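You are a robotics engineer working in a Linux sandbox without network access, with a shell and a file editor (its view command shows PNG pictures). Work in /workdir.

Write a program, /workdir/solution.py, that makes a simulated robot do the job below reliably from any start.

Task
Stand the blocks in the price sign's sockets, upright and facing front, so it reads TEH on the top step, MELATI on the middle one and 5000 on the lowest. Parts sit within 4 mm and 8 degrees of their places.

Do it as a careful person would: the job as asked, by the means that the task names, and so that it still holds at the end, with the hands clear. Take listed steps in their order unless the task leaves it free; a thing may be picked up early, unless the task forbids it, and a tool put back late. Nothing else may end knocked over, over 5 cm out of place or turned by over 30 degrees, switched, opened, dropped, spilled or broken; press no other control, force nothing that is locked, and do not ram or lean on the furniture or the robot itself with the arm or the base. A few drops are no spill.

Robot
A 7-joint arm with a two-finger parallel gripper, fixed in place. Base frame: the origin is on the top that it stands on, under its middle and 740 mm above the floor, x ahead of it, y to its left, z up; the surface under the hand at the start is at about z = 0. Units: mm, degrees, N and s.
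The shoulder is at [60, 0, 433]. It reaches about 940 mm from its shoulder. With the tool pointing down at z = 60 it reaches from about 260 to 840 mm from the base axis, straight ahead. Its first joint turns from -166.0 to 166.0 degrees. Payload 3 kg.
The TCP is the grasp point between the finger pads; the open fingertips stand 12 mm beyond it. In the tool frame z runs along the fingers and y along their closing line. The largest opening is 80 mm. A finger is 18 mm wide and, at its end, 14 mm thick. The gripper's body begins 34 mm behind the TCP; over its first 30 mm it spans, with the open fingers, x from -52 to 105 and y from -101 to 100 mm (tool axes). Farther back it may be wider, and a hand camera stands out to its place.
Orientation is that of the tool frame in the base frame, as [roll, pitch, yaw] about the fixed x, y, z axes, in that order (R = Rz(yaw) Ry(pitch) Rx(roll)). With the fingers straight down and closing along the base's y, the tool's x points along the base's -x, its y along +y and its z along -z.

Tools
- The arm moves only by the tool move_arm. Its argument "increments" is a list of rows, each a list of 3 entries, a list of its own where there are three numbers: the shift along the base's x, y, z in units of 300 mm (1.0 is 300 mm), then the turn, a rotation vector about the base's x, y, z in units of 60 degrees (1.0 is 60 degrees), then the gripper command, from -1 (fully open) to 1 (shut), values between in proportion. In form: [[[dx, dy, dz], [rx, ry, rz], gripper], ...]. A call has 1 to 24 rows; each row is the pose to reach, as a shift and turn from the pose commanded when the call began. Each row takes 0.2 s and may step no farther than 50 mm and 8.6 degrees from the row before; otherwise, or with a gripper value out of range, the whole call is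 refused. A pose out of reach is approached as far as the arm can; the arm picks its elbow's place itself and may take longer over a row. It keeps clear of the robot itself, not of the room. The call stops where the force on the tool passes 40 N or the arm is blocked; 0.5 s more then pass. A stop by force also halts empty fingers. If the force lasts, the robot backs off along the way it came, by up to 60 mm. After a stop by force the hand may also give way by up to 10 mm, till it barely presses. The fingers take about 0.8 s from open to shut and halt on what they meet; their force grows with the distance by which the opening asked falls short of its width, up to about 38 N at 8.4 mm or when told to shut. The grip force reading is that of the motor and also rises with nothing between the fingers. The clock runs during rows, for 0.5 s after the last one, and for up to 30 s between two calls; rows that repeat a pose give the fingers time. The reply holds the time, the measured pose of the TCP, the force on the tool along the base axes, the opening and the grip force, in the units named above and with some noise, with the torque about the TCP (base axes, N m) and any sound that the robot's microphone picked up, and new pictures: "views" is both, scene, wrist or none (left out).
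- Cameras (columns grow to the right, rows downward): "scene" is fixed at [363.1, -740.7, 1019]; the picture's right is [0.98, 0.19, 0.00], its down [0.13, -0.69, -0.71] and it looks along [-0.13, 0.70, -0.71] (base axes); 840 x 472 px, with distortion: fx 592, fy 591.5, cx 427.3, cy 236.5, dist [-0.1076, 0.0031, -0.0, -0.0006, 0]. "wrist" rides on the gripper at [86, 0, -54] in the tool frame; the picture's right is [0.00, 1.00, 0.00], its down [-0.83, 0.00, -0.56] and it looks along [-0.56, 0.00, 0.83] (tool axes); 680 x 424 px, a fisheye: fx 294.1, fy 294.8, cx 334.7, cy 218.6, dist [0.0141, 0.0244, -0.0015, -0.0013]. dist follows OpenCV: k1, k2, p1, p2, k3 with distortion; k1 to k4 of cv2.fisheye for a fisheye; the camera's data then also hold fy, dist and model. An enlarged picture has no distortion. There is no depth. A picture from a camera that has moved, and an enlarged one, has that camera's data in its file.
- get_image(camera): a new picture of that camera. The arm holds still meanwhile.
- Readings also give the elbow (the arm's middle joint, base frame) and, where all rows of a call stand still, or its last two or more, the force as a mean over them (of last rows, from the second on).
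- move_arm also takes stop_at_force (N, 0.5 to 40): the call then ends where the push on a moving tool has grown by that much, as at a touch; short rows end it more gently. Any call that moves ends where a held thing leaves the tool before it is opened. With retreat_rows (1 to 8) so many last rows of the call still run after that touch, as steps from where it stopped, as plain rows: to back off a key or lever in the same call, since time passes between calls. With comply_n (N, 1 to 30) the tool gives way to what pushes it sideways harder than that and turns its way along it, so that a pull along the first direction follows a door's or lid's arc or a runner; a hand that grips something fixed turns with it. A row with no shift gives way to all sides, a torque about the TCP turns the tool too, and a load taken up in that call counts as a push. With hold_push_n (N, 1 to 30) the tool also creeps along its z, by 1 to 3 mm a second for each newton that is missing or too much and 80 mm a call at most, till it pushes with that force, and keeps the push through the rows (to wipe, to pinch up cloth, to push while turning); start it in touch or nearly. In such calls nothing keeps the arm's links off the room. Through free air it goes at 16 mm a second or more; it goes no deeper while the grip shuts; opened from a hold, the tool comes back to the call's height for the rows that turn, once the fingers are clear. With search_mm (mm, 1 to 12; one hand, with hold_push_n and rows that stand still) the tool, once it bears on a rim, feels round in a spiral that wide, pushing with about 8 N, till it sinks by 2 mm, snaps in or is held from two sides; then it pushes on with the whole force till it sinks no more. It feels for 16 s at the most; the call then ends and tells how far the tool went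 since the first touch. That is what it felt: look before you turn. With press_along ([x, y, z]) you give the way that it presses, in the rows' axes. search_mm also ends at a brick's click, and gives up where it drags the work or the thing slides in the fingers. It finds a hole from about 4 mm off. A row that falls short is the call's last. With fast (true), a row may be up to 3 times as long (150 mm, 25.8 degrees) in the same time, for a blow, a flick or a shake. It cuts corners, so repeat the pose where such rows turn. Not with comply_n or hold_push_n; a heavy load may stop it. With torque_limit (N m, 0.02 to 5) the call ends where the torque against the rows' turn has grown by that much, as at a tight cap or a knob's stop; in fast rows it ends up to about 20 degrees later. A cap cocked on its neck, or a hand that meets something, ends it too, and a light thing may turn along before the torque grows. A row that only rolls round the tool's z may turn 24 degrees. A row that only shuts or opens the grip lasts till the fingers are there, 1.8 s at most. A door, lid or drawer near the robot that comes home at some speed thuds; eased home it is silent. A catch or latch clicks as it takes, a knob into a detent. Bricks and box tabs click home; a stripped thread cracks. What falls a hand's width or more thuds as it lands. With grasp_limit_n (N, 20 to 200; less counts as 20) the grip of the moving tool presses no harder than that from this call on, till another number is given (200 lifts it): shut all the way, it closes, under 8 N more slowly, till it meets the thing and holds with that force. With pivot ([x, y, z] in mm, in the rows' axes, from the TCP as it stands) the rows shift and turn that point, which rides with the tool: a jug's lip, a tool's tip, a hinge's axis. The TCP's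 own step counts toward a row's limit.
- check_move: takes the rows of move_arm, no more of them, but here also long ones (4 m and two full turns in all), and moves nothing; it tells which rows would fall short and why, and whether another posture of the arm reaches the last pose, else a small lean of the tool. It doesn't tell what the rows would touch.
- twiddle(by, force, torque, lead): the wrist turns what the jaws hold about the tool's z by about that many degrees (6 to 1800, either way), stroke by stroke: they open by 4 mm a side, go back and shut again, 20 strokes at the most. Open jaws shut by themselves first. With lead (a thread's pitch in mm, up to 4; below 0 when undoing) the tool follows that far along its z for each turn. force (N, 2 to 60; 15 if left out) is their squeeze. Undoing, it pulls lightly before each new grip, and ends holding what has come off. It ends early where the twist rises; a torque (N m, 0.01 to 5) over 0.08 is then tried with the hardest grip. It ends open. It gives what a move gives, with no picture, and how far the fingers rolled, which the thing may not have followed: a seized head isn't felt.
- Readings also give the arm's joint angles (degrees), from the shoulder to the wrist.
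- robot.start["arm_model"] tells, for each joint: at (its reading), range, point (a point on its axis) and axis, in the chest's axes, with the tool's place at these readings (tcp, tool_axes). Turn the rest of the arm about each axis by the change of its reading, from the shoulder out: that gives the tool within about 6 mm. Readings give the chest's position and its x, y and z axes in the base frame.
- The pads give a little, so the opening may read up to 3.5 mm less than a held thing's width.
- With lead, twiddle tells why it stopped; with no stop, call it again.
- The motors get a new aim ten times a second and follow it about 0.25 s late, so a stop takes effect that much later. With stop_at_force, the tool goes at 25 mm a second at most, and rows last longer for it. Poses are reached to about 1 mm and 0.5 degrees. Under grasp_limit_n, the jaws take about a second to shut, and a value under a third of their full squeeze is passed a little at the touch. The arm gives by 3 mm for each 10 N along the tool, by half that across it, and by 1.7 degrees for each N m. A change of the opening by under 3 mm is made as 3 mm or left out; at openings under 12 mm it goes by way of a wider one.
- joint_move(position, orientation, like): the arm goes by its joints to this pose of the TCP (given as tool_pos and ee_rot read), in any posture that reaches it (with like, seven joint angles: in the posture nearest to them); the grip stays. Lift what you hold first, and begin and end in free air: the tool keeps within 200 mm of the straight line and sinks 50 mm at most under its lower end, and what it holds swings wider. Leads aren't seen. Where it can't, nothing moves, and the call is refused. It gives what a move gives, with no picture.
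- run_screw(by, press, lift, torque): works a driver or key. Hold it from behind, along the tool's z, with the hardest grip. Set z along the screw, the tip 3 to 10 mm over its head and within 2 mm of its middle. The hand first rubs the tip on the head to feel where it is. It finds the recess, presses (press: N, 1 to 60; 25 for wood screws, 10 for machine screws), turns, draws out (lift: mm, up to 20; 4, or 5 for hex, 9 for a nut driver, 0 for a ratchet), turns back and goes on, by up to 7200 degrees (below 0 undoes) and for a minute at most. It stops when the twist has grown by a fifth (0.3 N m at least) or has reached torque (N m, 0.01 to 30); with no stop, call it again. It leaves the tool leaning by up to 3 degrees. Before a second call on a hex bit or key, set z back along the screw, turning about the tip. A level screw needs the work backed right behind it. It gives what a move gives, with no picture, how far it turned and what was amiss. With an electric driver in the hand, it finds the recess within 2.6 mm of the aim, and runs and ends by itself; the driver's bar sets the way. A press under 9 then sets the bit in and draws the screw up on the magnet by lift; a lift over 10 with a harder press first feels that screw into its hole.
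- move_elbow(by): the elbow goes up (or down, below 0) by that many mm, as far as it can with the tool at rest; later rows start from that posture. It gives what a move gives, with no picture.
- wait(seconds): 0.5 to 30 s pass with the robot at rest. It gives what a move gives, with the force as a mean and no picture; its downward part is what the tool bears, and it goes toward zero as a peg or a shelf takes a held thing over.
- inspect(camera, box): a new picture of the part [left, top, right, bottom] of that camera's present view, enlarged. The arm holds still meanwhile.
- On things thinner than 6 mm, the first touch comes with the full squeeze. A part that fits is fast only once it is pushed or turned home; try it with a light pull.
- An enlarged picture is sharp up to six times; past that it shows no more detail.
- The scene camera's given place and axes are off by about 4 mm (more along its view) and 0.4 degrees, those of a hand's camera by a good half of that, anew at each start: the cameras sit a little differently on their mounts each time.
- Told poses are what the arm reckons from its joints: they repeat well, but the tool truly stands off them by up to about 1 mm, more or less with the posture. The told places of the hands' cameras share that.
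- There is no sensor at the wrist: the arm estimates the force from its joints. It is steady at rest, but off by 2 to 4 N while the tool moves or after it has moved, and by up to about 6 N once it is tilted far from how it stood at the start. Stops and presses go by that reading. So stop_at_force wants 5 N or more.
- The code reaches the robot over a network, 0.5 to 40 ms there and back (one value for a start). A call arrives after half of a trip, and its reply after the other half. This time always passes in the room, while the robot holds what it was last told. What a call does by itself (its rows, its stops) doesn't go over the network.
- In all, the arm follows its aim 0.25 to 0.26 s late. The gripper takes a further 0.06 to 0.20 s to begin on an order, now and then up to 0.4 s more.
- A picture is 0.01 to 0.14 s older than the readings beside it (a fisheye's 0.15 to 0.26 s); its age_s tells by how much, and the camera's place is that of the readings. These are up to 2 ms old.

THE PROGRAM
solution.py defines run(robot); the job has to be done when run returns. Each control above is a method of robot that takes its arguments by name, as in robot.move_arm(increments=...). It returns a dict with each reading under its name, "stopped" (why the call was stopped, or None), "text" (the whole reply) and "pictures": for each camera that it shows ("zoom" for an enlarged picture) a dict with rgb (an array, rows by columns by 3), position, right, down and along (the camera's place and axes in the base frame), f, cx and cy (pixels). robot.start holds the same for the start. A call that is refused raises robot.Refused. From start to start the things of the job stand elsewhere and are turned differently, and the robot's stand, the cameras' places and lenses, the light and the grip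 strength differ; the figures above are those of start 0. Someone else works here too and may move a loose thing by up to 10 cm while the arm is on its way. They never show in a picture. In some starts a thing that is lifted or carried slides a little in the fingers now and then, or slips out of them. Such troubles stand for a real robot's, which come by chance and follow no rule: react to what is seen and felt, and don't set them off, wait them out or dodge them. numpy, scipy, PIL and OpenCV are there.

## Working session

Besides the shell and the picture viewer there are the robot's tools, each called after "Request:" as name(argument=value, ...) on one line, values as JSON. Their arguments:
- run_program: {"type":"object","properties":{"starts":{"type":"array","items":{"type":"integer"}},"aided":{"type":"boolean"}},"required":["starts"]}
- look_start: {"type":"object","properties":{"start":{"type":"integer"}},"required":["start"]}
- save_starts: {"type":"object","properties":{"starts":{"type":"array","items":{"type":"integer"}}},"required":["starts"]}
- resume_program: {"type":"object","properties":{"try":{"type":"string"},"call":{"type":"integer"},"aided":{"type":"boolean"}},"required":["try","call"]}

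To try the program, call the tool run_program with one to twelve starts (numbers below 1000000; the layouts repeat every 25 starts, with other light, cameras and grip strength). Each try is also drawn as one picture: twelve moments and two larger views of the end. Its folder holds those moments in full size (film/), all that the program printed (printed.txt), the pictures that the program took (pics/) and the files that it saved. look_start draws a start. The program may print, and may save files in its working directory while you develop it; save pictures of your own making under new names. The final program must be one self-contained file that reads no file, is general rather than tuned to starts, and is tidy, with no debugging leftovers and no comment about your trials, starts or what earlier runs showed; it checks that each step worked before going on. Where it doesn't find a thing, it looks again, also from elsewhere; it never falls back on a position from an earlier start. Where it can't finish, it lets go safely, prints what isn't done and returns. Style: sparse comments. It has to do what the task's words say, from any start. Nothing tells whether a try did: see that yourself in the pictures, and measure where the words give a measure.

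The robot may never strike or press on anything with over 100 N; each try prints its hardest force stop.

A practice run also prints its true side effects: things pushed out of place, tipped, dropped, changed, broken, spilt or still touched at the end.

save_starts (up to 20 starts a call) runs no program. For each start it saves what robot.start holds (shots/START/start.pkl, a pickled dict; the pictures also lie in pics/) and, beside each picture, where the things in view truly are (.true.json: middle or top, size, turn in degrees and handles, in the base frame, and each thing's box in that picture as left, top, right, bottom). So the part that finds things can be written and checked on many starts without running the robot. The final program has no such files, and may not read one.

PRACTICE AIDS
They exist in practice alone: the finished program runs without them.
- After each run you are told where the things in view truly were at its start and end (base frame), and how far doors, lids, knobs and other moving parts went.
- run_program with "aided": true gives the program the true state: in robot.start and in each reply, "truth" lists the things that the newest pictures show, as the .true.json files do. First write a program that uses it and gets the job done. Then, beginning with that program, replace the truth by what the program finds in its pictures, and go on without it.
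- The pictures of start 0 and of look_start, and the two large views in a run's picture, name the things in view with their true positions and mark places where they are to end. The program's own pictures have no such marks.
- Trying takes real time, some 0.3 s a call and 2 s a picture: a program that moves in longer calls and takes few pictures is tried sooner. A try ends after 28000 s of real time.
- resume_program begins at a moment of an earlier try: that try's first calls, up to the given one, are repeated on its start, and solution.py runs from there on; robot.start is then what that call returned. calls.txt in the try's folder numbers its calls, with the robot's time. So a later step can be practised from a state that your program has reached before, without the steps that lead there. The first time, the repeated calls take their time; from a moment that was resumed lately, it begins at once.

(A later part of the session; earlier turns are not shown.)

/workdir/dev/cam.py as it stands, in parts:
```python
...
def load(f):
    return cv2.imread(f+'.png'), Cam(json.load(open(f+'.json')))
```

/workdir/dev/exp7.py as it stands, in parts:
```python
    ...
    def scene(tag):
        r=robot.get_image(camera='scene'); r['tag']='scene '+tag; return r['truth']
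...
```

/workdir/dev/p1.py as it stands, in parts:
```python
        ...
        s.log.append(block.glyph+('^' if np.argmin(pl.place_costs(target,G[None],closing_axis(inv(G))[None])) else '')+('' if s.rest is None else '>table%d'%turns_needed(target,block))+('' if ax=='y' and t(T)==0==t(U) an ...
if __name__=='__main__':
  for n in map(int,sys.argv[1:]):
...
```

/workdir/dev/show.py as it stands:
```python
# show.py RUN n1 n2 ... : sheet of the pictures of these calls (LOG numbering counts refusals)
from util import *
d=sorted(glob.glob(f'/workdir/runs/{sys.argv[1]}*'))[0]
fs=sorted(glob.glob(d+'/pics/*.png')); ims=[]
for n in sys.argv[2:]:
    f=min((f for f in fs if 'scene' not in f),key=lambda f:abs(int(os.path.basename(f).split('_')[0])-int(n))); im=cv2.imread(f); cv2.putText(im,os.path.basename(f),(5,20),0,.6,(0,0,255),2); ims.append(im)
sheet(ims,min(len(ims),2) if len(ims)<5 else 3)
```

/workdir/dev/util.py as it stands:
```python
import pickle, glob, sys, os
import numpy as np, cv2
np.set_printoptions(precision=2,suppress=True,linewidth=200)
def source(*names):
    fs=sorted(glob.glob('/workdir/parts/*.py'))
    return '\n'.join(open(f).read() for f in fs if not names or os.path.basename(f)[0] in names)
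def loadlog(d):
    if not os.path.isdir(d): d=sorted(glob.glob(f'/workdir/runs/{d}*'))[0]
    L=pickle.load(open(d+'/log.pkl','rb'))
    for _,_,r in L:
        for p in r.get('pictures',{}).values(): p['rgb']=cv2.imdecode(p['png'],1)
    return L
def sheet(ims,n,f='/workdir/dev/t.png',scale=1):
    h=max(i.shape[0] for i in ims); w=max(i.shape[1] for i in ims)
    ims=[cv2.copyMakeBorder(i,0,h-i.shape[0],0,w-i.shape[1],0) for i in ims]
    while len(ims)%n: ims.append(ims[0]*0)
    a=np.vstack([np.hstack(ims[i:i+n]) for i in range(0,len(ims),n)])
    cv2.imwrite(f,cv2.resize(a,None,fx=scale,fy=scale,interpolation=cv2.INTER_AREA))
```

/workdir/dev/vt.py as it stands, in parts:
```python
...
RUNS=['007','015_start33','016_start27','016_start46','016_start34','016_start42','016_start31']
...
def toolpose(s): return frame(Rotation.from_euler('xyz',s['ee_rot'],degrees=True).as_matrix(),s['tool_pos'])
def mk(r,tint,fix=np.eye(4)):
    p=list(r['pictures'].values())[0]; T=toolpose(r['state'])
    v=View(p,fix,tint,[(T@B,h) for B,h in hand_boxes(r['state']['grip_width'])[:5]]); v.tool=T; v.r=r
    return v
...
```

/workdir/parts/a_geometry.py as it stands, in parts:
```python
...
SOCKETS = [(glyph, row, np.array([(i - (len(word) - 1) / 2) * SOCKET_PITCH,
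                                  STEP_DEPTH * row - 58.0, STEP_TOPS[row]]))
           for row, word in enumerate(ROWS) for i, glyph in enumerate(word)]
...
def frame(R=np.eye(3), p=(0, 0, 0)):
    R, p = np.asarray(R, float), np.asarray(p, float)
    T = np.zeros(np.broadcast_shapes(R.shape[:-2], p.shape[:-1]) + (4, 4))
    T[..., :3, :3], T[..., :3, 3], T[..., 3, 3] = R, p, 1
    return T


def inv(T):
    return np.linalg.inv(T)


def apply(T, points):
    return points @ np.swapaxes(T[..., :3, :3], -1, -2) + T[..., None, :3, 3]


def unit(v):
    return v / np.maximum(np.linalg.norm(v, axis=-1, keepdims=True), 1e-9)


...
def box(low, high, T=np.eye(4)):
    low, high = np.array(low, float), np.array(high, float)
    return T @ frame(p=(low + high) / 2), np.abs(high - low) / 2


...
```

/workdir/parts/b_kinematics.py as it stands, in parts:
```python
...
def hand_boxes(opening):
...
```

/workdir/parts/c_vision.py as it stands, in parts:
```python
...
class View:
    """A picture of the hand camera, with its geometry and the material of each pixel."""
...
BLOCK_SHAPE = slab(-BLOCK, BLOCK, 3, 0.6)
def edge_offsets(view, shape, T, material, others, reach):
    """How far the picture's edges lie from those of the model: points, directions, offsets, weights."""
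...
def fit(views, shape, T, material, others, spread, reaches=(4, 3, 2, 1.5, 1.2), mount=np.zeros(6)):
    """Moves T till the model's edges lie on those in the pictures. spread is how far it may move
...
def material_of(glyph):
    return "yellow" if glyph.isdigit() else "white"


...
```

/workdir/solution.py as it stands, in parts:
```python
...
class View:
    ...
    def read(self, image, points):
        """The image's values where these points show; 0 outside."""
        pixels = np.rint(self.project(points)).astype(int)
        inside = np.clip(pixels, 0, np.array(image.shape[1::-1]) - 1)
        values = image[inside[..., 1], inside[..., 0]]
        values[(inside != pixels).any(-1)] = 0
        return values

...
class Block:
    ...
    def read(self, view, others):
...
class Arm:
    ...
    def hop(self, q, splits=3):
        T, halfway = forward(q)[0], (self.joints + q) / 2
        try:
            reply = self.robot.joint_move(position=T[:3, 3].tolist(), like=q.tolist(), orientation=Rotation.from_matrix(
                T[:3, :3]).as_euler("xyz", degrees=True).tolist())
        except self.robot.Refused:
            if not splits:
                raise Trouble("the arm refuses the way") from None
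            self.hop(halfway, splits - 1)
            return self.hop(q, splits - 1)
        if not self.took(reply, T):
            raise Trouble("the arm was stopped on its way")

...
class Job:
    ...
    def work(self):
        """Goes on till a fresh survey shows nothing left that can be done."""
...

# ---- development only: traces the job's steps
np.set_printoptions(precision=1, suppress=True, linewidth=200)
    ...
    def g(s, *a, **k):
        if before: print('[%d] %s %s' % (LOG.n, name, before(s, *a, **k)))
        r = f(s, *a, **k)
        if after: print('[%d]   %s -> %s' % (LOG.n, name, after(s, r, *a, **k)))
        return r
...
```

View /workdir/dev/t.png

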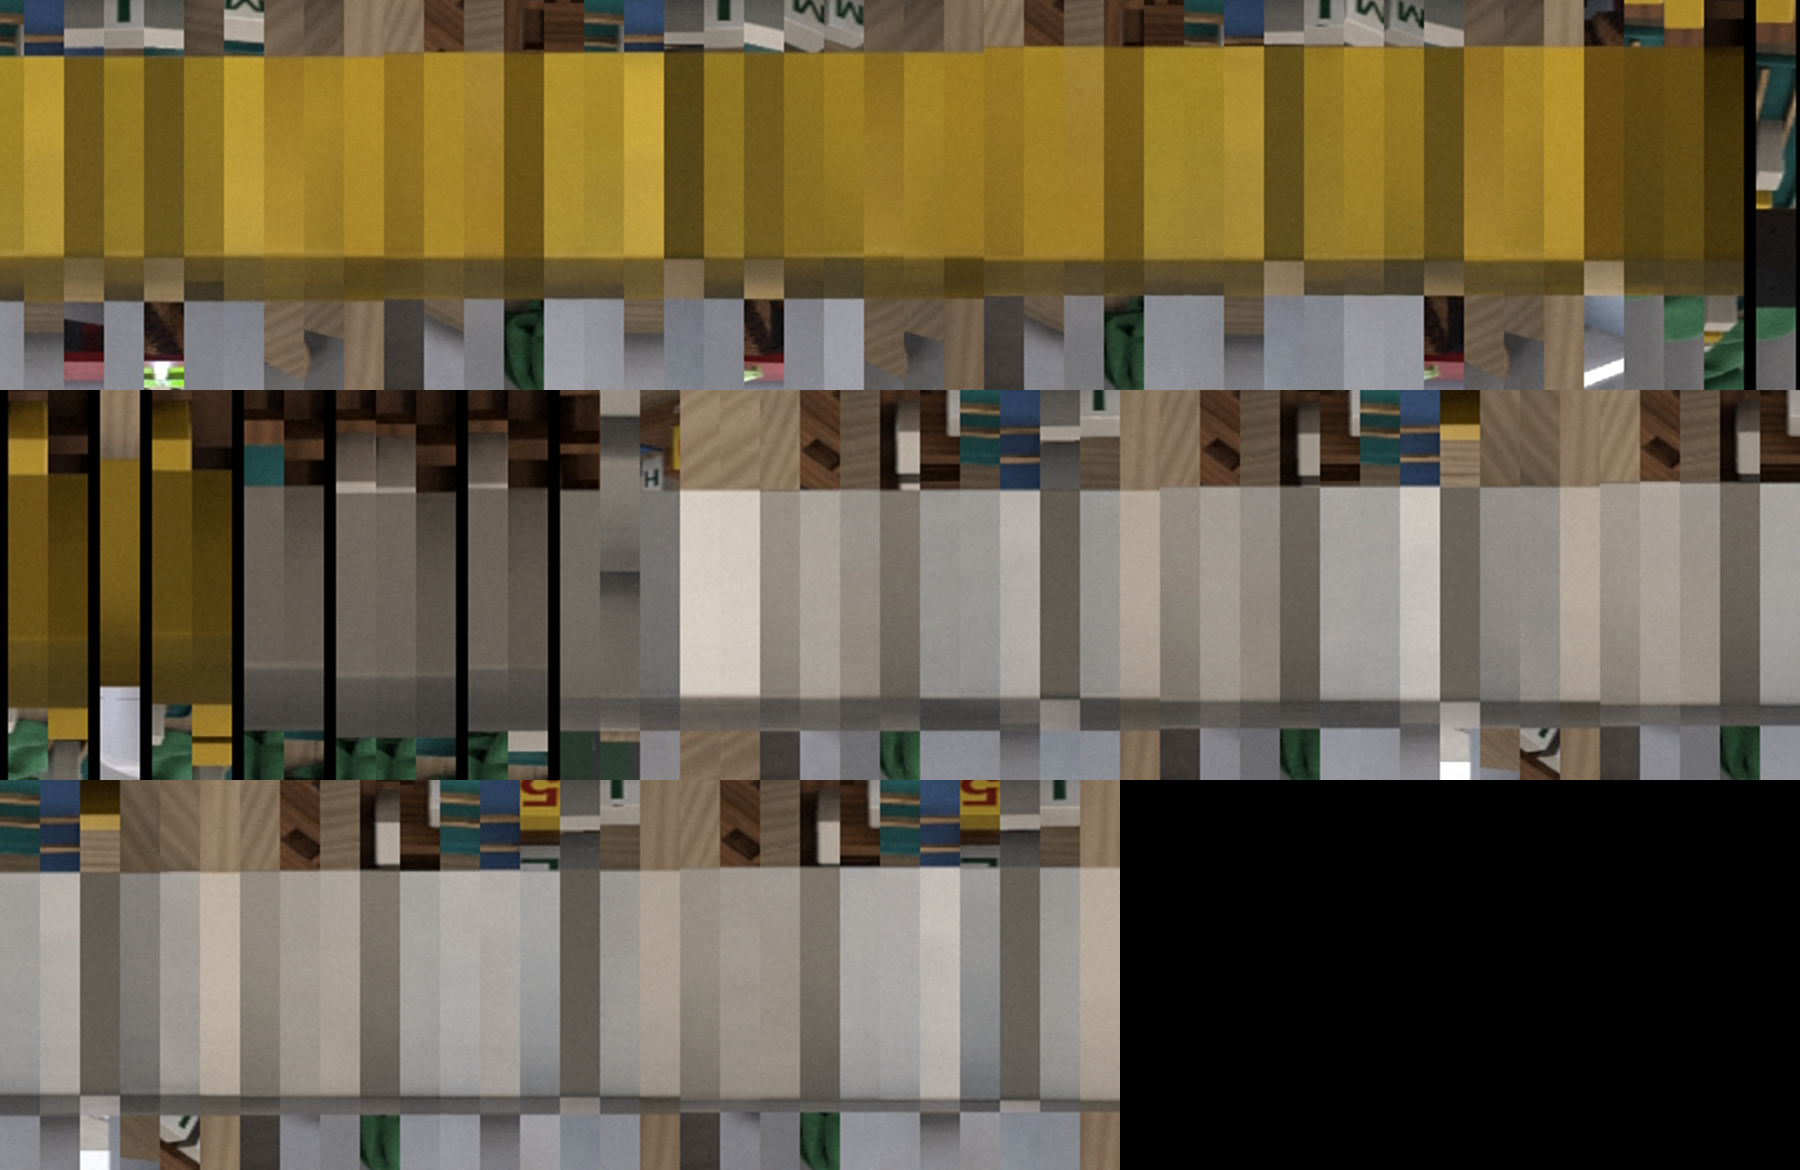

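```bash
cd /workdir/dev; cat > replay.py <<'E'
# replays a recorded try through the code that made it (or other code), so that inner states can be looked at
from util import *
import time
class Done(BaseException): pass
class Replay:
    class Refused(Exception): pass
    def __init__(s,run,upto=10**9):
        s.dir=sorted(glob.glob(f'/workdir/runs/{run}*'))[0]
        s.L=pickle.load(open(s.dir+'/log.pkl','rb')); s.i=0; s.upto=upto; s.start=s.dec(s.L[0][2]); s.n=0
    def dec(s,r):
        r=dict(r)
        if 'pictures' in r: r['pictures']={k:dict(p,rgb=cv2.imdecode(p['png'],1)) for k,p in r['pictures'].items()}
        return r
    def __getattr__(s,name):
        def call(**kw):
            s.n+=1
            if s.i+1>=len(s.L) or s.n>s.upto: raise Done()
            n,k,r=s.L[s.i+1]
            if r is None: s.i+=1; raise s.Refused('recorded')
            if name=='joint_move' and (n!=name or np.abs(np.subtract(k['like'],kw['like'])).max()>1): raise s.Refused('mismatch')
            assert n==name,(s.i,n,name)
            s.i+=1; return s.dec(r)
        return call
    def code(s):
        return open(s.dir+'/solution.py').read().split('# ---- development only')[0]
E
cat > r1.py <<'E'
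from replay import *
R=Replay(sys.argv[1]); exec(R.code()); D=[]; f=Arm.track_held; g=Job.pick; S=[]
def th(s,view):
    p=dict(R.L[R.i][2]['pictures']['wrist'])
    D.append(dict(n=R.n,pic=p,reseat=s.reseat,tint=s.tint,tool=s.pose,picked=s.picked,material=s.held.material,width=s.state['grip_width'],stand=J.scene.stand,blocks=[b.pose for b in J.scene.blocks])); f(s,view)
def pk(s,b,plan):
    g(s,b,plan); s.arm.picked=s.arm.in_hand
Arm.track_held=th; Job.pick=pk
J=Job(R)
try: J.work()
except Done: pass
pickle.dump(D,open(f'held_{sys.argv[1]}.pkl','wb')); print(len(D),R.i)
E
time python3 r1.py 018 | tail -3; cat v9.py
```

```text
Looking again: the block met something on its way to the table.
Looking again: the block met something on its way to the table.
41 1110
from vt import *
FIX=pickle.load(open('fix.pkl','rb'))
ims=[]; ALL={'fish':[],'zoom':[]}
for run in RUNS[1:]:
    L=loadlog(run); tint,fix,S=FIX[run]
    for i,(n,kw,r) in enumerate(L):
        if r.get('tag')=='hover': hov=r; grip=None
        if n=='move_arm' and kw['increments']==[[[0,0,0],[0,0,0],1.0]]: grip=r
        if r.get('tag')=='over' and r['state']['grip_width']>8:
            mat=material_of(SOCKETS[r['k']][0]); v=mk(hov,tint,fix)
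            B=fit([v],BLOCK_SHAPE,hov['block'],mat,[box([-2000,-2000,0],[2000,2000,13])],[4,4,0,0,0,4])
            H=inv(toolpose(grip))@B
            # centre and square up
            y=np.array([0,np.sign(H[1,1]),0]); z=unit(H[:3,2]*[1,0,1]); H=frame(np.array([np.cross(y,z),y,z]).T,H[:3,3]*[1,0,1])
            for nm,rr in (('fish',r),('zoom',L[i+1][2])):
                v=mk(rr,tint,fix); B0=v.tool@H
                T=fit([v],BLOCK_SHAPE,B0,mat,[],[8,.5,8,.5,15,.5]); D=inv(B0)@T; d=difference(D,np.eye(4)); bot=apply(D,np.array([[0,0,-27.]]))[0]
                e=evidence([v],BLOCK_SHAPE,T,mat,[],1.4).min()
                ALL[nm].append(np.r_[RUNS.index(run),d[0]*np.sign(H[0,0]),d[2],d[4]*np.sign(H[0,0]),bot[0]*np.sign(H[0,0]),e])
                if nm=='fish' and e<.6 and len(ims)<6: ims.append(np.hstack([draw(v,[(BLOCK_SHAPE,T,mat,[])],2,crop=400),cv2.resize(classes(v)[170:370,235:435],(400,400))]))
for nm,a in ALL.items():
    a=np.array(a); print(nm,'x z pitch bottomx ev')
    for k in range(1,7): b=a[a[:,0]==k,1:]; print('  ',RUNS[k],b.mean(0),b.std(0))
    print('  max',np.abs(a[:,1:]).max(0))
sheet(ims,2)
real	6m5.485s
user	5m54.688s
sys	0m2.284s
```

```bash
cd /workdir/dev; cat > h2.py <<'E'
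from vt import *
def load_held():
    D=pickle.load(open('held_018.pkl','rb'))
    for d in D: d['pic']['rgb']=cv2.imdecode(d['pic']['png'],1); d['run']='018'
    if not os.path.exists('held_aided.pkl'):
        FIX=pickle.load(open('fix.pkl','rb')); A=[]
        for run in RUNS[1:]:
            L=loadlog(run); tint,fix,S=FIX[run]
            for i,(n,kw,r) in enumerate(L):
                if r.get('tag')=='hover': hov=r; grip=None
                if n=='move_arm' and kw['increments']==[[[0,0,0],[0,0,0],1.0]]: grip=r
                if r.get('tag')=='over' and r['state']['grip_width']>8:
                    mat=material_of(SOCKETS[r['k']][0]); v=mk(hov,tint,fix)
                    B=fit([v],BLOCK_SHAPE,hov['block'],mat,[box([-2000,-2000,0],[2000,2000,13])],[4,4,0,0,0,4]); H=inv(toolpose(grip))@B
                    y=np.array([0,np.sign(H[1,1]),0]); z=unit(H[:3,2]*[1,0,1]); H=frame(np.array([np.cross(y,z),y,z]).T,H[:3,3]*[1,0,1])
                    A.append(dict(run=run[-2:],n=i,pic=list(r['pictures'].values())[0],reseat=fix,tint=tint,tool=toolpose(r['state']),picked=H,material=mat,width=r['state']['grip_width'],stand=S))
        pickle.dump(A,open('held_aided.pkl','wb'))
    return D+pickle.load(open('held_aided.pkl','rb'))
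def hv(d): return View(d['pic'],d['reseat'],d['tint'],[(d['tool']@B,h) for B,h in hand_boxes(d['width'])[4:5]])
if __name__=='__main__':
  last=None
  for d in load_held():
    if d['run']=='018' and (110<d['n']<740 or d['n']>982): continue
    v=hv(d); T=d['tool']@d['picked']
    if abs(d['picked'][1,1])<.9: continue
    p,a,o,w=edge_offsets(v,BLOCK_SHAPE,T,d['material'],[],2.0)
    pt=apply(inv(d['tool']),p); at=a@d['tool'][:3,:3]; c=pt-d['picked'][:3,3]
    side=np.abs(at[:,1])>.8; top=c[:,2]<-25; near=c[:,0]>13
    def m(k): k=k&(w>.3); return '%5.2f(%d)'%(np.median(o[k]) if k.any() else np.nan,k.sum())
    print(d['run'],d['n'],d['material'][0],d['picked'][:3,3].round(1),'P1',m(~side&top&~near),'P2',m(~side&top&near),'P3',m(~side&~top),'| top+',m(side&top&(at[:,1]>0)),'-',m(side&top&(at[:,1]<0)),'up+',m(side&~top&(at[:,1]>0)&(c[:,2]<-8)),'-',m(side&~top&(at[:,1]<0)&(c[:,2]<-8)),'low+',m(side&(at[:,1]>0)&(c[:,2]>5)),'-',m(side&(at[:,1]<0)&(c[:,2]>5)))
E
python3 h2.py
```

```text
018 46 y [ 0.   0.  21.3] P1  0.41(3) P2  1.15(6) P3 -1.58(5) | top+  0.72(9) -  0.10(9) up+  0.55(6) - -0.18(6) low+  0.47(7) - -0.58(7)
018 48 y [ 0.   0.  21.3] P1  0.43(3) P2  1.12(6) P3 -1.12(4) | top+  0.63(9) -  0.17(9) up+  0.54(6) - -0.17(6) low+  0.47(7) - -0.16(7)
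018 107 y [-0.1  0.  20.3] P1 -0.25(6) P2 -0.61(6) P3 -0.02(3) | top+  0.45(9) - -0.60(8) up+  0.88(6) - -0.56(6) low+ -0.03(7) - -0.45(7)
018 110 y [-0.1  0.  20.3] P1 -0.43(6) P2  0.08(6) P3 -0.23(6) | top+  0.65(9) - -1.04(9) up+  0.88(6) - -0.82(6) low+  0.31(7) - -0.96(7)
018 745 y [ 0.3  0.  21.6] P1  1.79(6) P2  1.12(6) P3 -1.26(3) | top+  0.33(9) -  0.41(9) up+  0.27(6) - -0.00(5) low+ -0.55(7) -  0.07(7)
018 747 y [ 0.3  0.  21.6] P1  1.54(2) P2  1.01(6) P3 -1.06(4) | top+  0.34(9) -  0.24(9) up+  0.29(6) - -0.03(6) low+  0.46(7) -  0.03(7)
018 819 y [-0.3  0.  20.5] P1 -0.27(6) P2  0.01(6) P3  0.83(3) | top+  0.60(9) - -0.64(8) up+  0.66(6) - -0.31(6) low+  0.50(7) - -0.57(7)
018 821 y [-0.3  0.  20.5] P1 -0.77(3) P2 -0.35(6) P3  1.32(6) | top+  0.16(9) - -0.38(9) up+  0.57(6) - -0.01(6) low+  0.50(7) - -0.32(7)
018 835 w [ 0.3  0.  15.1] P1  1.08(6) P2  0.29(6) P3 -0.70(6) | top+  0.62(9) - -0.06(9) up+  0.66(6) - -0.25(6) low+  0.74(7) -  0.02(3)
018 837 w [ 0.3  0.  15.1] P1  1.18(6) P2  0.24(6) P3 -0.35(4) | top+  0.72(7) - -0.08(9) up+  0.66(6) - -0.24(6) low+  0.71(7) - -0.33(7)
018 895 w [-0.2  0.  15.7] P1   nan(0) P2 -0.03(6) P3  0.55(5) | top+  1.13(9) -  0.18(9) up+  0.74(6) - -0.48(5) low+  0.64(7) - -0.44(3)
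018 897 w [-0.2  0.  15.7] P1  1.88(2) P2  0.19(6) P3 -0.90(5) | top+  0.96(9) -  0.22(9) up+  0.61(6) - -0.36(5) low+  0.44(7) - -0.41(4)
018 899 w [-0.2  0.  15.7] P1  1.87(1) P2  0.22(6) P3   nan(0) | top+  1.08(9) -  0.29(9) up+  0.62(6) - -0.27(4) low+  0.58(6) - -0.21(5)
018 950 w [-0.7  0.  14.9] P1  0.87(6) P2  1.14(6) P3  0.83(6) | top+  0.94(9) - -0.56(9) up+  1.02(6) - -0.54(5) low+  1.00(7) - -0.60(7)
018 952 w [-0.7  0.  14.9] P1  0.67(3) P2  0.96(6) P3 -0.34(5) | top+  0.70(9) - -0.25(6) up+  0.80(6) - -0.39(5) low+  0.87(7) - -0.32(7)
018 971 w [-3.2  0.  16. ] P1  1.14(6) P2   nan(0) P3  1.66(11) | top+  0.82(8) -  0.05(8) up+  0.53(8) - -0.21(8) low+  0.43(6) - -0.13(6)
018 973 w [-3.2  0.  16. ] P1  0.82(6) P2   nan(0) P3  1.76(6) | top+  0.46(7) -  0.18(5) up+  0.31(7) - -0.03(8) low+   nan(0) -  1.42(4)
018 977 w [-3.2  0.  16. ] P1  0.09(6) P2   nan(0) P3  1.51(10) | top+  0.57(8) - -0.21(7) up+  0.41(8) - -0.14(5) low+  0.53(6) -  0.05(5)
018 981 w [-3.2  0.  16. ] P1  1.38(6) P2   nan(0) P3  0.18(12) | top+  0.52(8) - -0.18(8) up+  0.20(8) - -0.27(8) low+ -0.18(6) - -0.24(6)
33 41 y [ 0.7 -0.  20.8] P1  0.68(6) P2  0.23(6) P3 -0.85(4) | top+ -0.03(9) -  0.24(9) up+ -0.09(6) -  0.15(6) low+ -0.14(7) -  0.19(7)
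33 74 y [ 0.2 -0.  21.9] P1  0.23(2) P2 -0.22(6) P3 -0.29(4) | top+ -0.62(9) -  0.58(9) up+ -0.52(6) -  0.81(6) low+ -0.81(7) -  1.22(7)
33 91 y [-0.5 -0.  20.9] P1  0.38(4) P2 -0.22(6) P3 -0.43(4) | top+ -0.30(10) -  0.54(10) up+ -0.29(5) -  0.49(5) low+ -0.23(7) -  0.65(7)
33 109 w [ 1.2  0.  21.3] P1  1.04(6) P2  0.46(6) P3 -0.97(4) | top+ -0.01(9) -  0.39(9) up+ -0.09(6) -  0.18(6) low+ -0.05(7) -  0.32(7)
33 126 w [ 0.6 -0.  20.6] P1  0.94(6) P2  0.21(6) P3 -0.77(4) | top+  0.17(9) -  0.24(9) up+  0.05(6) -  0.13(6) low+  0.23(7) -  0.04(7)
33 143 w [-0.3 -0.  20.7] P1  0.10(5) P2  0.43(6) P3  0.35(6) | top+ -0.20(8) -  0.50(9) up+ -0.14(6) -  0.64(6) low+ -0.09(7) -  0.78(7)
33 160 w [-10.8  -0.   18.2] P1  0.45(6) P2   nan(0) P3 -0.11(10) | top+ -0.12(3) -  0.55(3) up+ -0.29(8) -  0.50(9) low+ -0.39(10) -  0.56(10)
33 178 w [-0.1 -0.  20.8] P1  0.55(5) P2  0.30(6) P3  0.00(4) | top+ -0.26(9) -  0.60(9) up+ -0.18(6) -  0.66(6) low+ -0.26(7) -  0.79(7)
33 195 w [ 0.9  0.  21.3] P1  0.74(4) P2  0.58(6) P3 -0.54(4) | top+ -0.09(8) -  0.50(9) up+ -0.13(6) -  0.43(6) low+ -0.10(7) -  0.38(7)
33 211 w [ 0.   0.  21.2] P1  0.95(6) P2  0.54(6) P3 -0.55(4) | top+  0.10(8) -  0.47(9) up+ -0.01(6) -  0.30(6) low+ -0.04(7) -  0.41(7)
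33 228 w [ 0.9 -0.  20.9] P1  0.96(6) P2  0.21(6) P3 -0.91(4) | top+ -0.33(9) -  0.72(9) up+ -0.40(6) -  0.59(6) low+ -0.39(7) -  0.67(7)
27 39 y [-0.1 -0.  21. ] P1  0.43(6) P2  0.13(6) P3 -0.51(4) | top+  0.06(8) - -0.01(8) up+  0.05(6) -  0.05(5) low+  0.01(7) -  0.21(7)
27 56 y [-0.2  0.  21.2] P1  0.51(6) P2  0.37(6) P3 -0.92(4) | top+  0.12(8) -  0.03(8) up+  0.07(6) -  0.02(5) low+  0.29(7) - -0.11(7)
27 73 y [-0.7 -0.  20.8] P1  0.67(4) P2  0.01(6) P3 -0.44(4) | top+  0.24(8) - -0.05(8) up+  0.14(6) -  0.11(5) low+ -0.17(7) -  0.31(7)
27 91 w [-0.5 -0.  21.2] P1  0.23(6) P2  0.45(6) P3  0.01(4) | top+  0.01(9) -  0.13(8) up+  0.00(6) -  0.18(4) low+ -0.24(7) -  0.49(7)
27 108 w [-0.6 -0.  21. ] P1  0.81(6) P2  0.20(6) P3 -1.20(4) | top+ -0.19(8) -  0.42(9) up+ -0.26(5) -  0.39(6) low+ -0.39(7) -  0.43(7)
27 126 w [ 0.1  0.  21.8] P1  0.51(2) P2  0.12(6) P3 -1.07(4) | top+ -0.19(9) -  0.22(9) up+ -0.25(6) -  0.34(4) low+ -0.23(7) -  0.43(7)
27 144 w [-3.6 -0.  20.8] P1  0.10(6) P2   nan(0) P3  0.10(10) | top+  0.14(6) -  0.07(6) up+  0.13(8) -  0.04(8) low+  0.13(8) -  0.07(8)
27 161 w [-3.7 -0.  20.4] P1  0.10(6) P2   nan(0) P3 -0.30(10) | top+  0.04(5) -  0.16(5) up+  0.09(8) -  0.13(7) low+  0.14(8) -  0.08(8)
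27 178 w [ 0.4 -0.  20.8] P1  1.04(5) P2  0.77(6) P3 -0.54(4) | top+ -0.16(8) -  0.31(8) up+ -0.14(5) -  0.32(5) low+ -0.02(7) -  0.36(7)
27 195 w [ 0.3 -0.  21.2] P1  0.03(6) P2  0.52(6) P3 -0.21(3) | top+  0.01(8) - -0.09(9) up+  0.01(6) -  0.11(5) low+ -0.03(7) -  0.21(7)
27 212 w [ 1.1 -0.  20.9] P1  0.22(6) P2 -0.23(6) P3 -0.55(3) | top+ -0.14(9) -  0.21(9) up+ -0.13(6) -  0.29(6) low+ -0.15(7) -  0.36(7)
27 229 w [-0.3 -0.  20.2] P1  0.70(2) P2  0.04(6) P3 -0.62(4) | top+  0.09(9) -  0.14(9) up+  0.02(5) -  0.17(4) low+  0.07(7) -  0.19(7)
46 39 y [ 1.  0. 21.] P1  0.30(6) P2 -0.04(6) P3 -0.62(4) | top+  0.90(9) - -1.05(8) up+  0.90(6) - -0.75(6) low+  0.36(7) - -0.19(7)
46 57 y [ 0.9  0.  21.5] P1  0.65(6) P2  0.26(6) P3 -0.85(4) | top+  0.85(9) - -1.12(9) up+  0.65(6) - -0.98(6) low+  0.97(7) - -0.69(7)
46 74 y [-0.9  0.  20.7] P1  0.55(2) P2  0.07(6) P3 -0.03(5) | top+  0.86(9) - -0.50(9) up+  0.68(6) - -0.44(6) low+  0.62(7) - -0.03(7)
46 92 w [-0.9  0.  21. ] P1 -0.16(6) P2  0.17(6) P3  0.38(6) | top+  1.22(9) - -1.25(9) up+  1.32(6) - -0.80(6) low+  0.93(7) - -0.24(7)
46 109 w [ 0.6  0.  21.3] P1  0.59(6) P2  0.11(6) P3 -0.71(4) | top+  0.90(9) - -0.80(9) up+  0.91(6) - -0.57(6) low+  0.57(7) - -0.18(7)
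46 126 w [ 4.   0.  20.9] P1  0.77(6) P2   nan(0) P3  0.57(10) | top+  1.19(7) - -0.86(8) up+  1.19(9) - -0.77(8) low+  1.23(6) - -0.65(6)
46 144 w [-0.8  0.  21.7] P1  1.68(1) P2  1.00(6) P3 -1.51(5) | top+  1.13(9) - -0.50(8) up+  0.89(6) - -0.44(6) low+  0.66(6) - -0.33(7)
46 162 w [ 0.6  0.  20.9] P1  0.81(6) P2  0.15(6) P3 -0.08(4) | top+  1.02(9) - -0.91(9) up+  1.13(6) - -0.73(5) low+  0.86(7) - -0.35(6)
46 179 w [ 1.5  0.  20.8] P1  1.18(2) P2  0.43(6) P3 -0.90(4) | top+  1.28(9) - -0.85(8) up+  1.06(6) - -0.83(6) low+  1.01(7) - -0.65(7)
46 196 w [ 3.   0.  20.6] P1  0.72(6) P2   nan(0) P3  1.68(10) | top+  1.14(7) - -0.45(8) up+  0.92(9) - -0.61(8) low+  0.70(6) - -0.37(6)
46 213 w [ 0.8  0.  21. ] P1  1.17(6) P2  0.49(6) P3 -0.46(5) | top+  1.85(9) - -1.39(9) up+  1.73(6) - -1.39(6) low+  1.55(7) - -1.05(7)
46 230 w [ 1.3  0.  21. ] P1  0.57(3) P2  0.90(6) P3 -0.10(4) | top+  1.22(9) - -0.87(9) up+  1.21(6) - -0.75(6) low+  1.00(7) - -0.56(7)
34 39 y [-0.3  0.  20.9] P1  0.59(6) P2  0.21(6) P3 -0.37(6) | top+ -0.09(9) -  0.38(9) up+ -0.05(6) -  0.32(6) low+  0.04(7) -  0.29(7)
34 56 y [ 0.8 -0.  21. ] P1  0.75(6) P2  0.63(6) P3 -0.84(6) | top+  0.11(9) -  0.24(9) up+  0.13(6) -  0.05(6) low+  0.15(7) -  0.02(7)
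34 72 w [-0.  0. 21.] P1  0.48(6) P2  1.13(6) P3 -0.04(6) | top+ -0.19(9) -  0.38(9) up+ -0.08(6) -  0.32(6) low+  0.01(7) -  0.45(7)
34 88 w [ 0.6  0.  21.6] P1  0.77(6) P2  1.26(6) P3 -0.28(6) | top+  0.03(9) - -0.13(9) up+  0.30(6) -  0.05(6) low+  0.29(7) -  0.21(7)
34 105 w [ 8.1 -0.  19.8] P1  1.09(6) P2   nan(0) P3  0.14(12) | top+  0.12(7) -  0.48(7) up+  0.07(10) -  0.45(10) low+ -0.11(5) -  0.38(5)
34 124 w [-1.4 -0.  21. ] P1  0.45(2) P2 -0.22(6) P3  0.34(6) | top+ -0.11(10) -  0.56(10) up+  0.00(5) -  0.58(5) low+  0.08(7) -  0.69(7)
34 140 w [ 0.5 -0.  21.4] P1  0.79(3) P2  1.25(6) P3 -0.19(6) | top+  0.15(9) -  0.02(9) up+  0.26(6) -  0.19(6) low+ -0.26(7) -  0.59(7)
34 157 w [-1.1  0.  20.6] P1  0.58(2) P2  0.98(6) P3  0.42(6) | top+  0.19(9) -  0.10(9) up+  0.41(6) -  0.25(6) low+  0.37(7) -  0.26(7)
34 176 w [-1.2 -0.  20.4] P1  0.29(6) P2  0.82(6) P3  0.56(6) | top+  0.21(9) -  0.26(9) up+  0.30(6) -  0.34(6) low+  0.34(7) -  0.29(7)
34 193 w [-0.6  0.  21.5] P1  0.11(6) P2  0.44(6) P3  0.82(6) | top+ -0.23(8) -  0.03(9) up+  0.13(6) -  0.34(6) low+  0.09(7) -  0.46(7)
34 212 w [-1.5  0.  21.7] P1  0.57(2) P2  0.99(6) P3  0.56(6) | top+ -0.10(9) -  0.29(9) up+  0.21(6) -  0.39(6) low+  0.48(7) -  0.28(7)
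42 40 y [ 0.6 -0.  20.9] P1  0.95(6) P2  0.67(6) P3 -0.89(4) | top+ -0.40(9) -  0.93(9) up+ -0.53(6) -  0.60(6) low+ -0.63(7) -  0.88(7)
42 58 y [-0. -0. 21.] P1  0.74(6) P2  0.31(6) P3 -0.63(4) | top+ -0.50(9) -  0.97(9) up+ -0.46(6) -  0.79(6) low+ -0.44(7) -  0.82(7)
42 76 y [ 0.1 -0.  20.5] P1  0.95(2) P2  0.51(6) P3 -0.99(4) | top+ -0.23(9) -  0.51(9) up+ -0.20(6) -  0.45(6) low+ -0.20(7) -  0.47(7)
42 94 w [ 0.6 -0.  20.5] P1  0.74(5) P2  0.27(6) P3 -0.95(4) | top+ -0.25(9) -  0.67(9) up+ -0.28(6) -  0.53(6) low+ -0.29(7) -  0.55(7)
42 111 w [-0.  -0.  21.4] P1  0.92(6) P2  0.05(6) P3 -0.65(4) | top+ -0.25(9) -  0.73(9) up+ -0.41(6) -  0.83(6) low+ -0.68(7) -  1.18(7)
42 128 w [ 1.  -0.  21.3] P1  1.07(6) P2  0.51(6) P3 -0.82(4) | top+ -0.00(9) -  0.48(9) up+ -0.10(6) -  0.35(6) low+  0.12(7) -  0.26(7)
42 145 w [-0.1 -0.  20.5] P1  0.35(6) P2  0.67(6) P3 -0.12(5) | top+ -0.46(9) -  0.93(9) up+ -0.32(6) -  0.90(6) low+ -0.40(7) -  1.09(7)
42 162 w [ 0.8 -0.  20.9] P1  0.89(6) P2  1.11(6) P3 -0.66(4) | top+  0.01(9) -  0.33(9) up+  0.01(6) -  0.27(6) low+ -0.12(7) -  0.47(7)
42 178 w [ 0.6 -0.  21.4] P1  0.86(6) P2  0.44(6) P3 -0.26(5) | top+ -0.18(9) -  0.58(9) up+ -0.17(6) -  0.51(6) low+ -0.15(7) -  0.56(7)
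42 195 w [ 0.3 -0.  21.1] P1  0.55(6) P2  0.05(6) P3 -0.27(5) | top+ -0.30(9) -  0.71(9) up+ -0.38(6) -  0.74(6) low+ -0.52(7) -  0.97(7)
31 40 y [ 0.3  0.  20.9] P1  0.00(6) P2  0.23(6) P3 -0.34(4) | top+ -0.27(8) -  0.04(8) up+ -0.04(6) -  0.10(5) low+ -0.05(7) -  0.21(7)
31 58 y [ 1.  -0.  21.3] P1  0.31(6) P2  0.22(6) P3 -1.02(4) | top+  0.17(9) - -0.41(8) up+  0.32(6) - -0.18(6) low+  0.06(7) - -0.04(7)
31 78 y [ 1.  -0.  21.4] P1  0.96(4) P2 -0.12(6) P3 -0.83(4) | top+  0.04(10) - -0.28(10) up+  0.06(5) -  0.12(5) low+ -0.57(7) -  0.64(7)
31 95 y [-0.3 -0.  21.5] P1  0.90(5) P2 -0.47(6) P3 -0.19(4) | top+  0.20(9) - -0.41(9) up+  0.39(6) - -0.03(6) low+ -0.24(7) -  0.50(7)
31 113 w [ 1.3  0.  21.5] P1  0.78(5) P2  0.11(6) P3 -1.05(3) | top+  0.06(9) - -0.14(9) up+  0.12(6) - -0.00(6) low+  0.22(7) - -0.04(7)
31 130 w [-0.  0. 21.] P1  0.42(6) P2  0.09(6) P3  0.13(5) | top+ -0.26(8) -  0.40(8) up+ -0.21(5) -  0.52(6) low+ -0.21(7) -  0.68(7)
31 147 w [ 0.4  0.  21.3] P1  0.60(2) P2  0.72(6) P3 -0.48(4) | top+ -0.08(8) - -0.02(9) up+  0.05(6) -  0.19(6) low+  0.42(7) - -0.11(7)
31 164 w [ 0.7  0.  21. ] P1  1.04(3) P2  0.71(6) P3 -1.20(4) | top+  0.37(9) - -0.16(8) up+  0.17(6) - -0.14(6) low+  0.15(7) - -0.08(7)
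31 183 w [ 1.2 -0.  21. ] P1  0.82(2) P2  0.93(6) P3 -0.77(4) | top+  0.17(9) -  0.05(9) up+  0.05(6) -  0.12(6) low+ -0.06(7) -  0.26(7)
31 216 w [ 4.8  0.  20.6] P1  0.82(6) P2   nan(0) P3  0.73(9) | top+  0.17(7) -  0.03(7) up+  0.15(8) -  0.04(8) low+ -0.15(6) -  0.37(6)
31 232 w [ 1.2  0.  21.5] P1  0.70(6) P2  0.67(6) P3 -0.50(4) | top+  0.15(8) - -0.19(9) up+  0.20(6) - -0.03(6) low+  0.57(7) - -0.19(7)
31 249 w [-2.6 -0.  20.6] P1  0.77(3) P2   nan(0) P3 -0.12(10) | top+  0.27(5) - -0.18(6) up+  0.17(8) -  0.08(8) low+  0.18(8) -  0.14(8)
```

```bash
cd /workdir/dev; python3 show.py 018 23 28 32 35 39 43 46 18 14; python3 -c "
import cv2; a=cv2.imread('t.png'); cv2.imwrite('t.png',cv2.resize(a,None,fx=.75,fy=.75,interpolation=cv2.INTER_AREA))"
```

```text
(no output)
```

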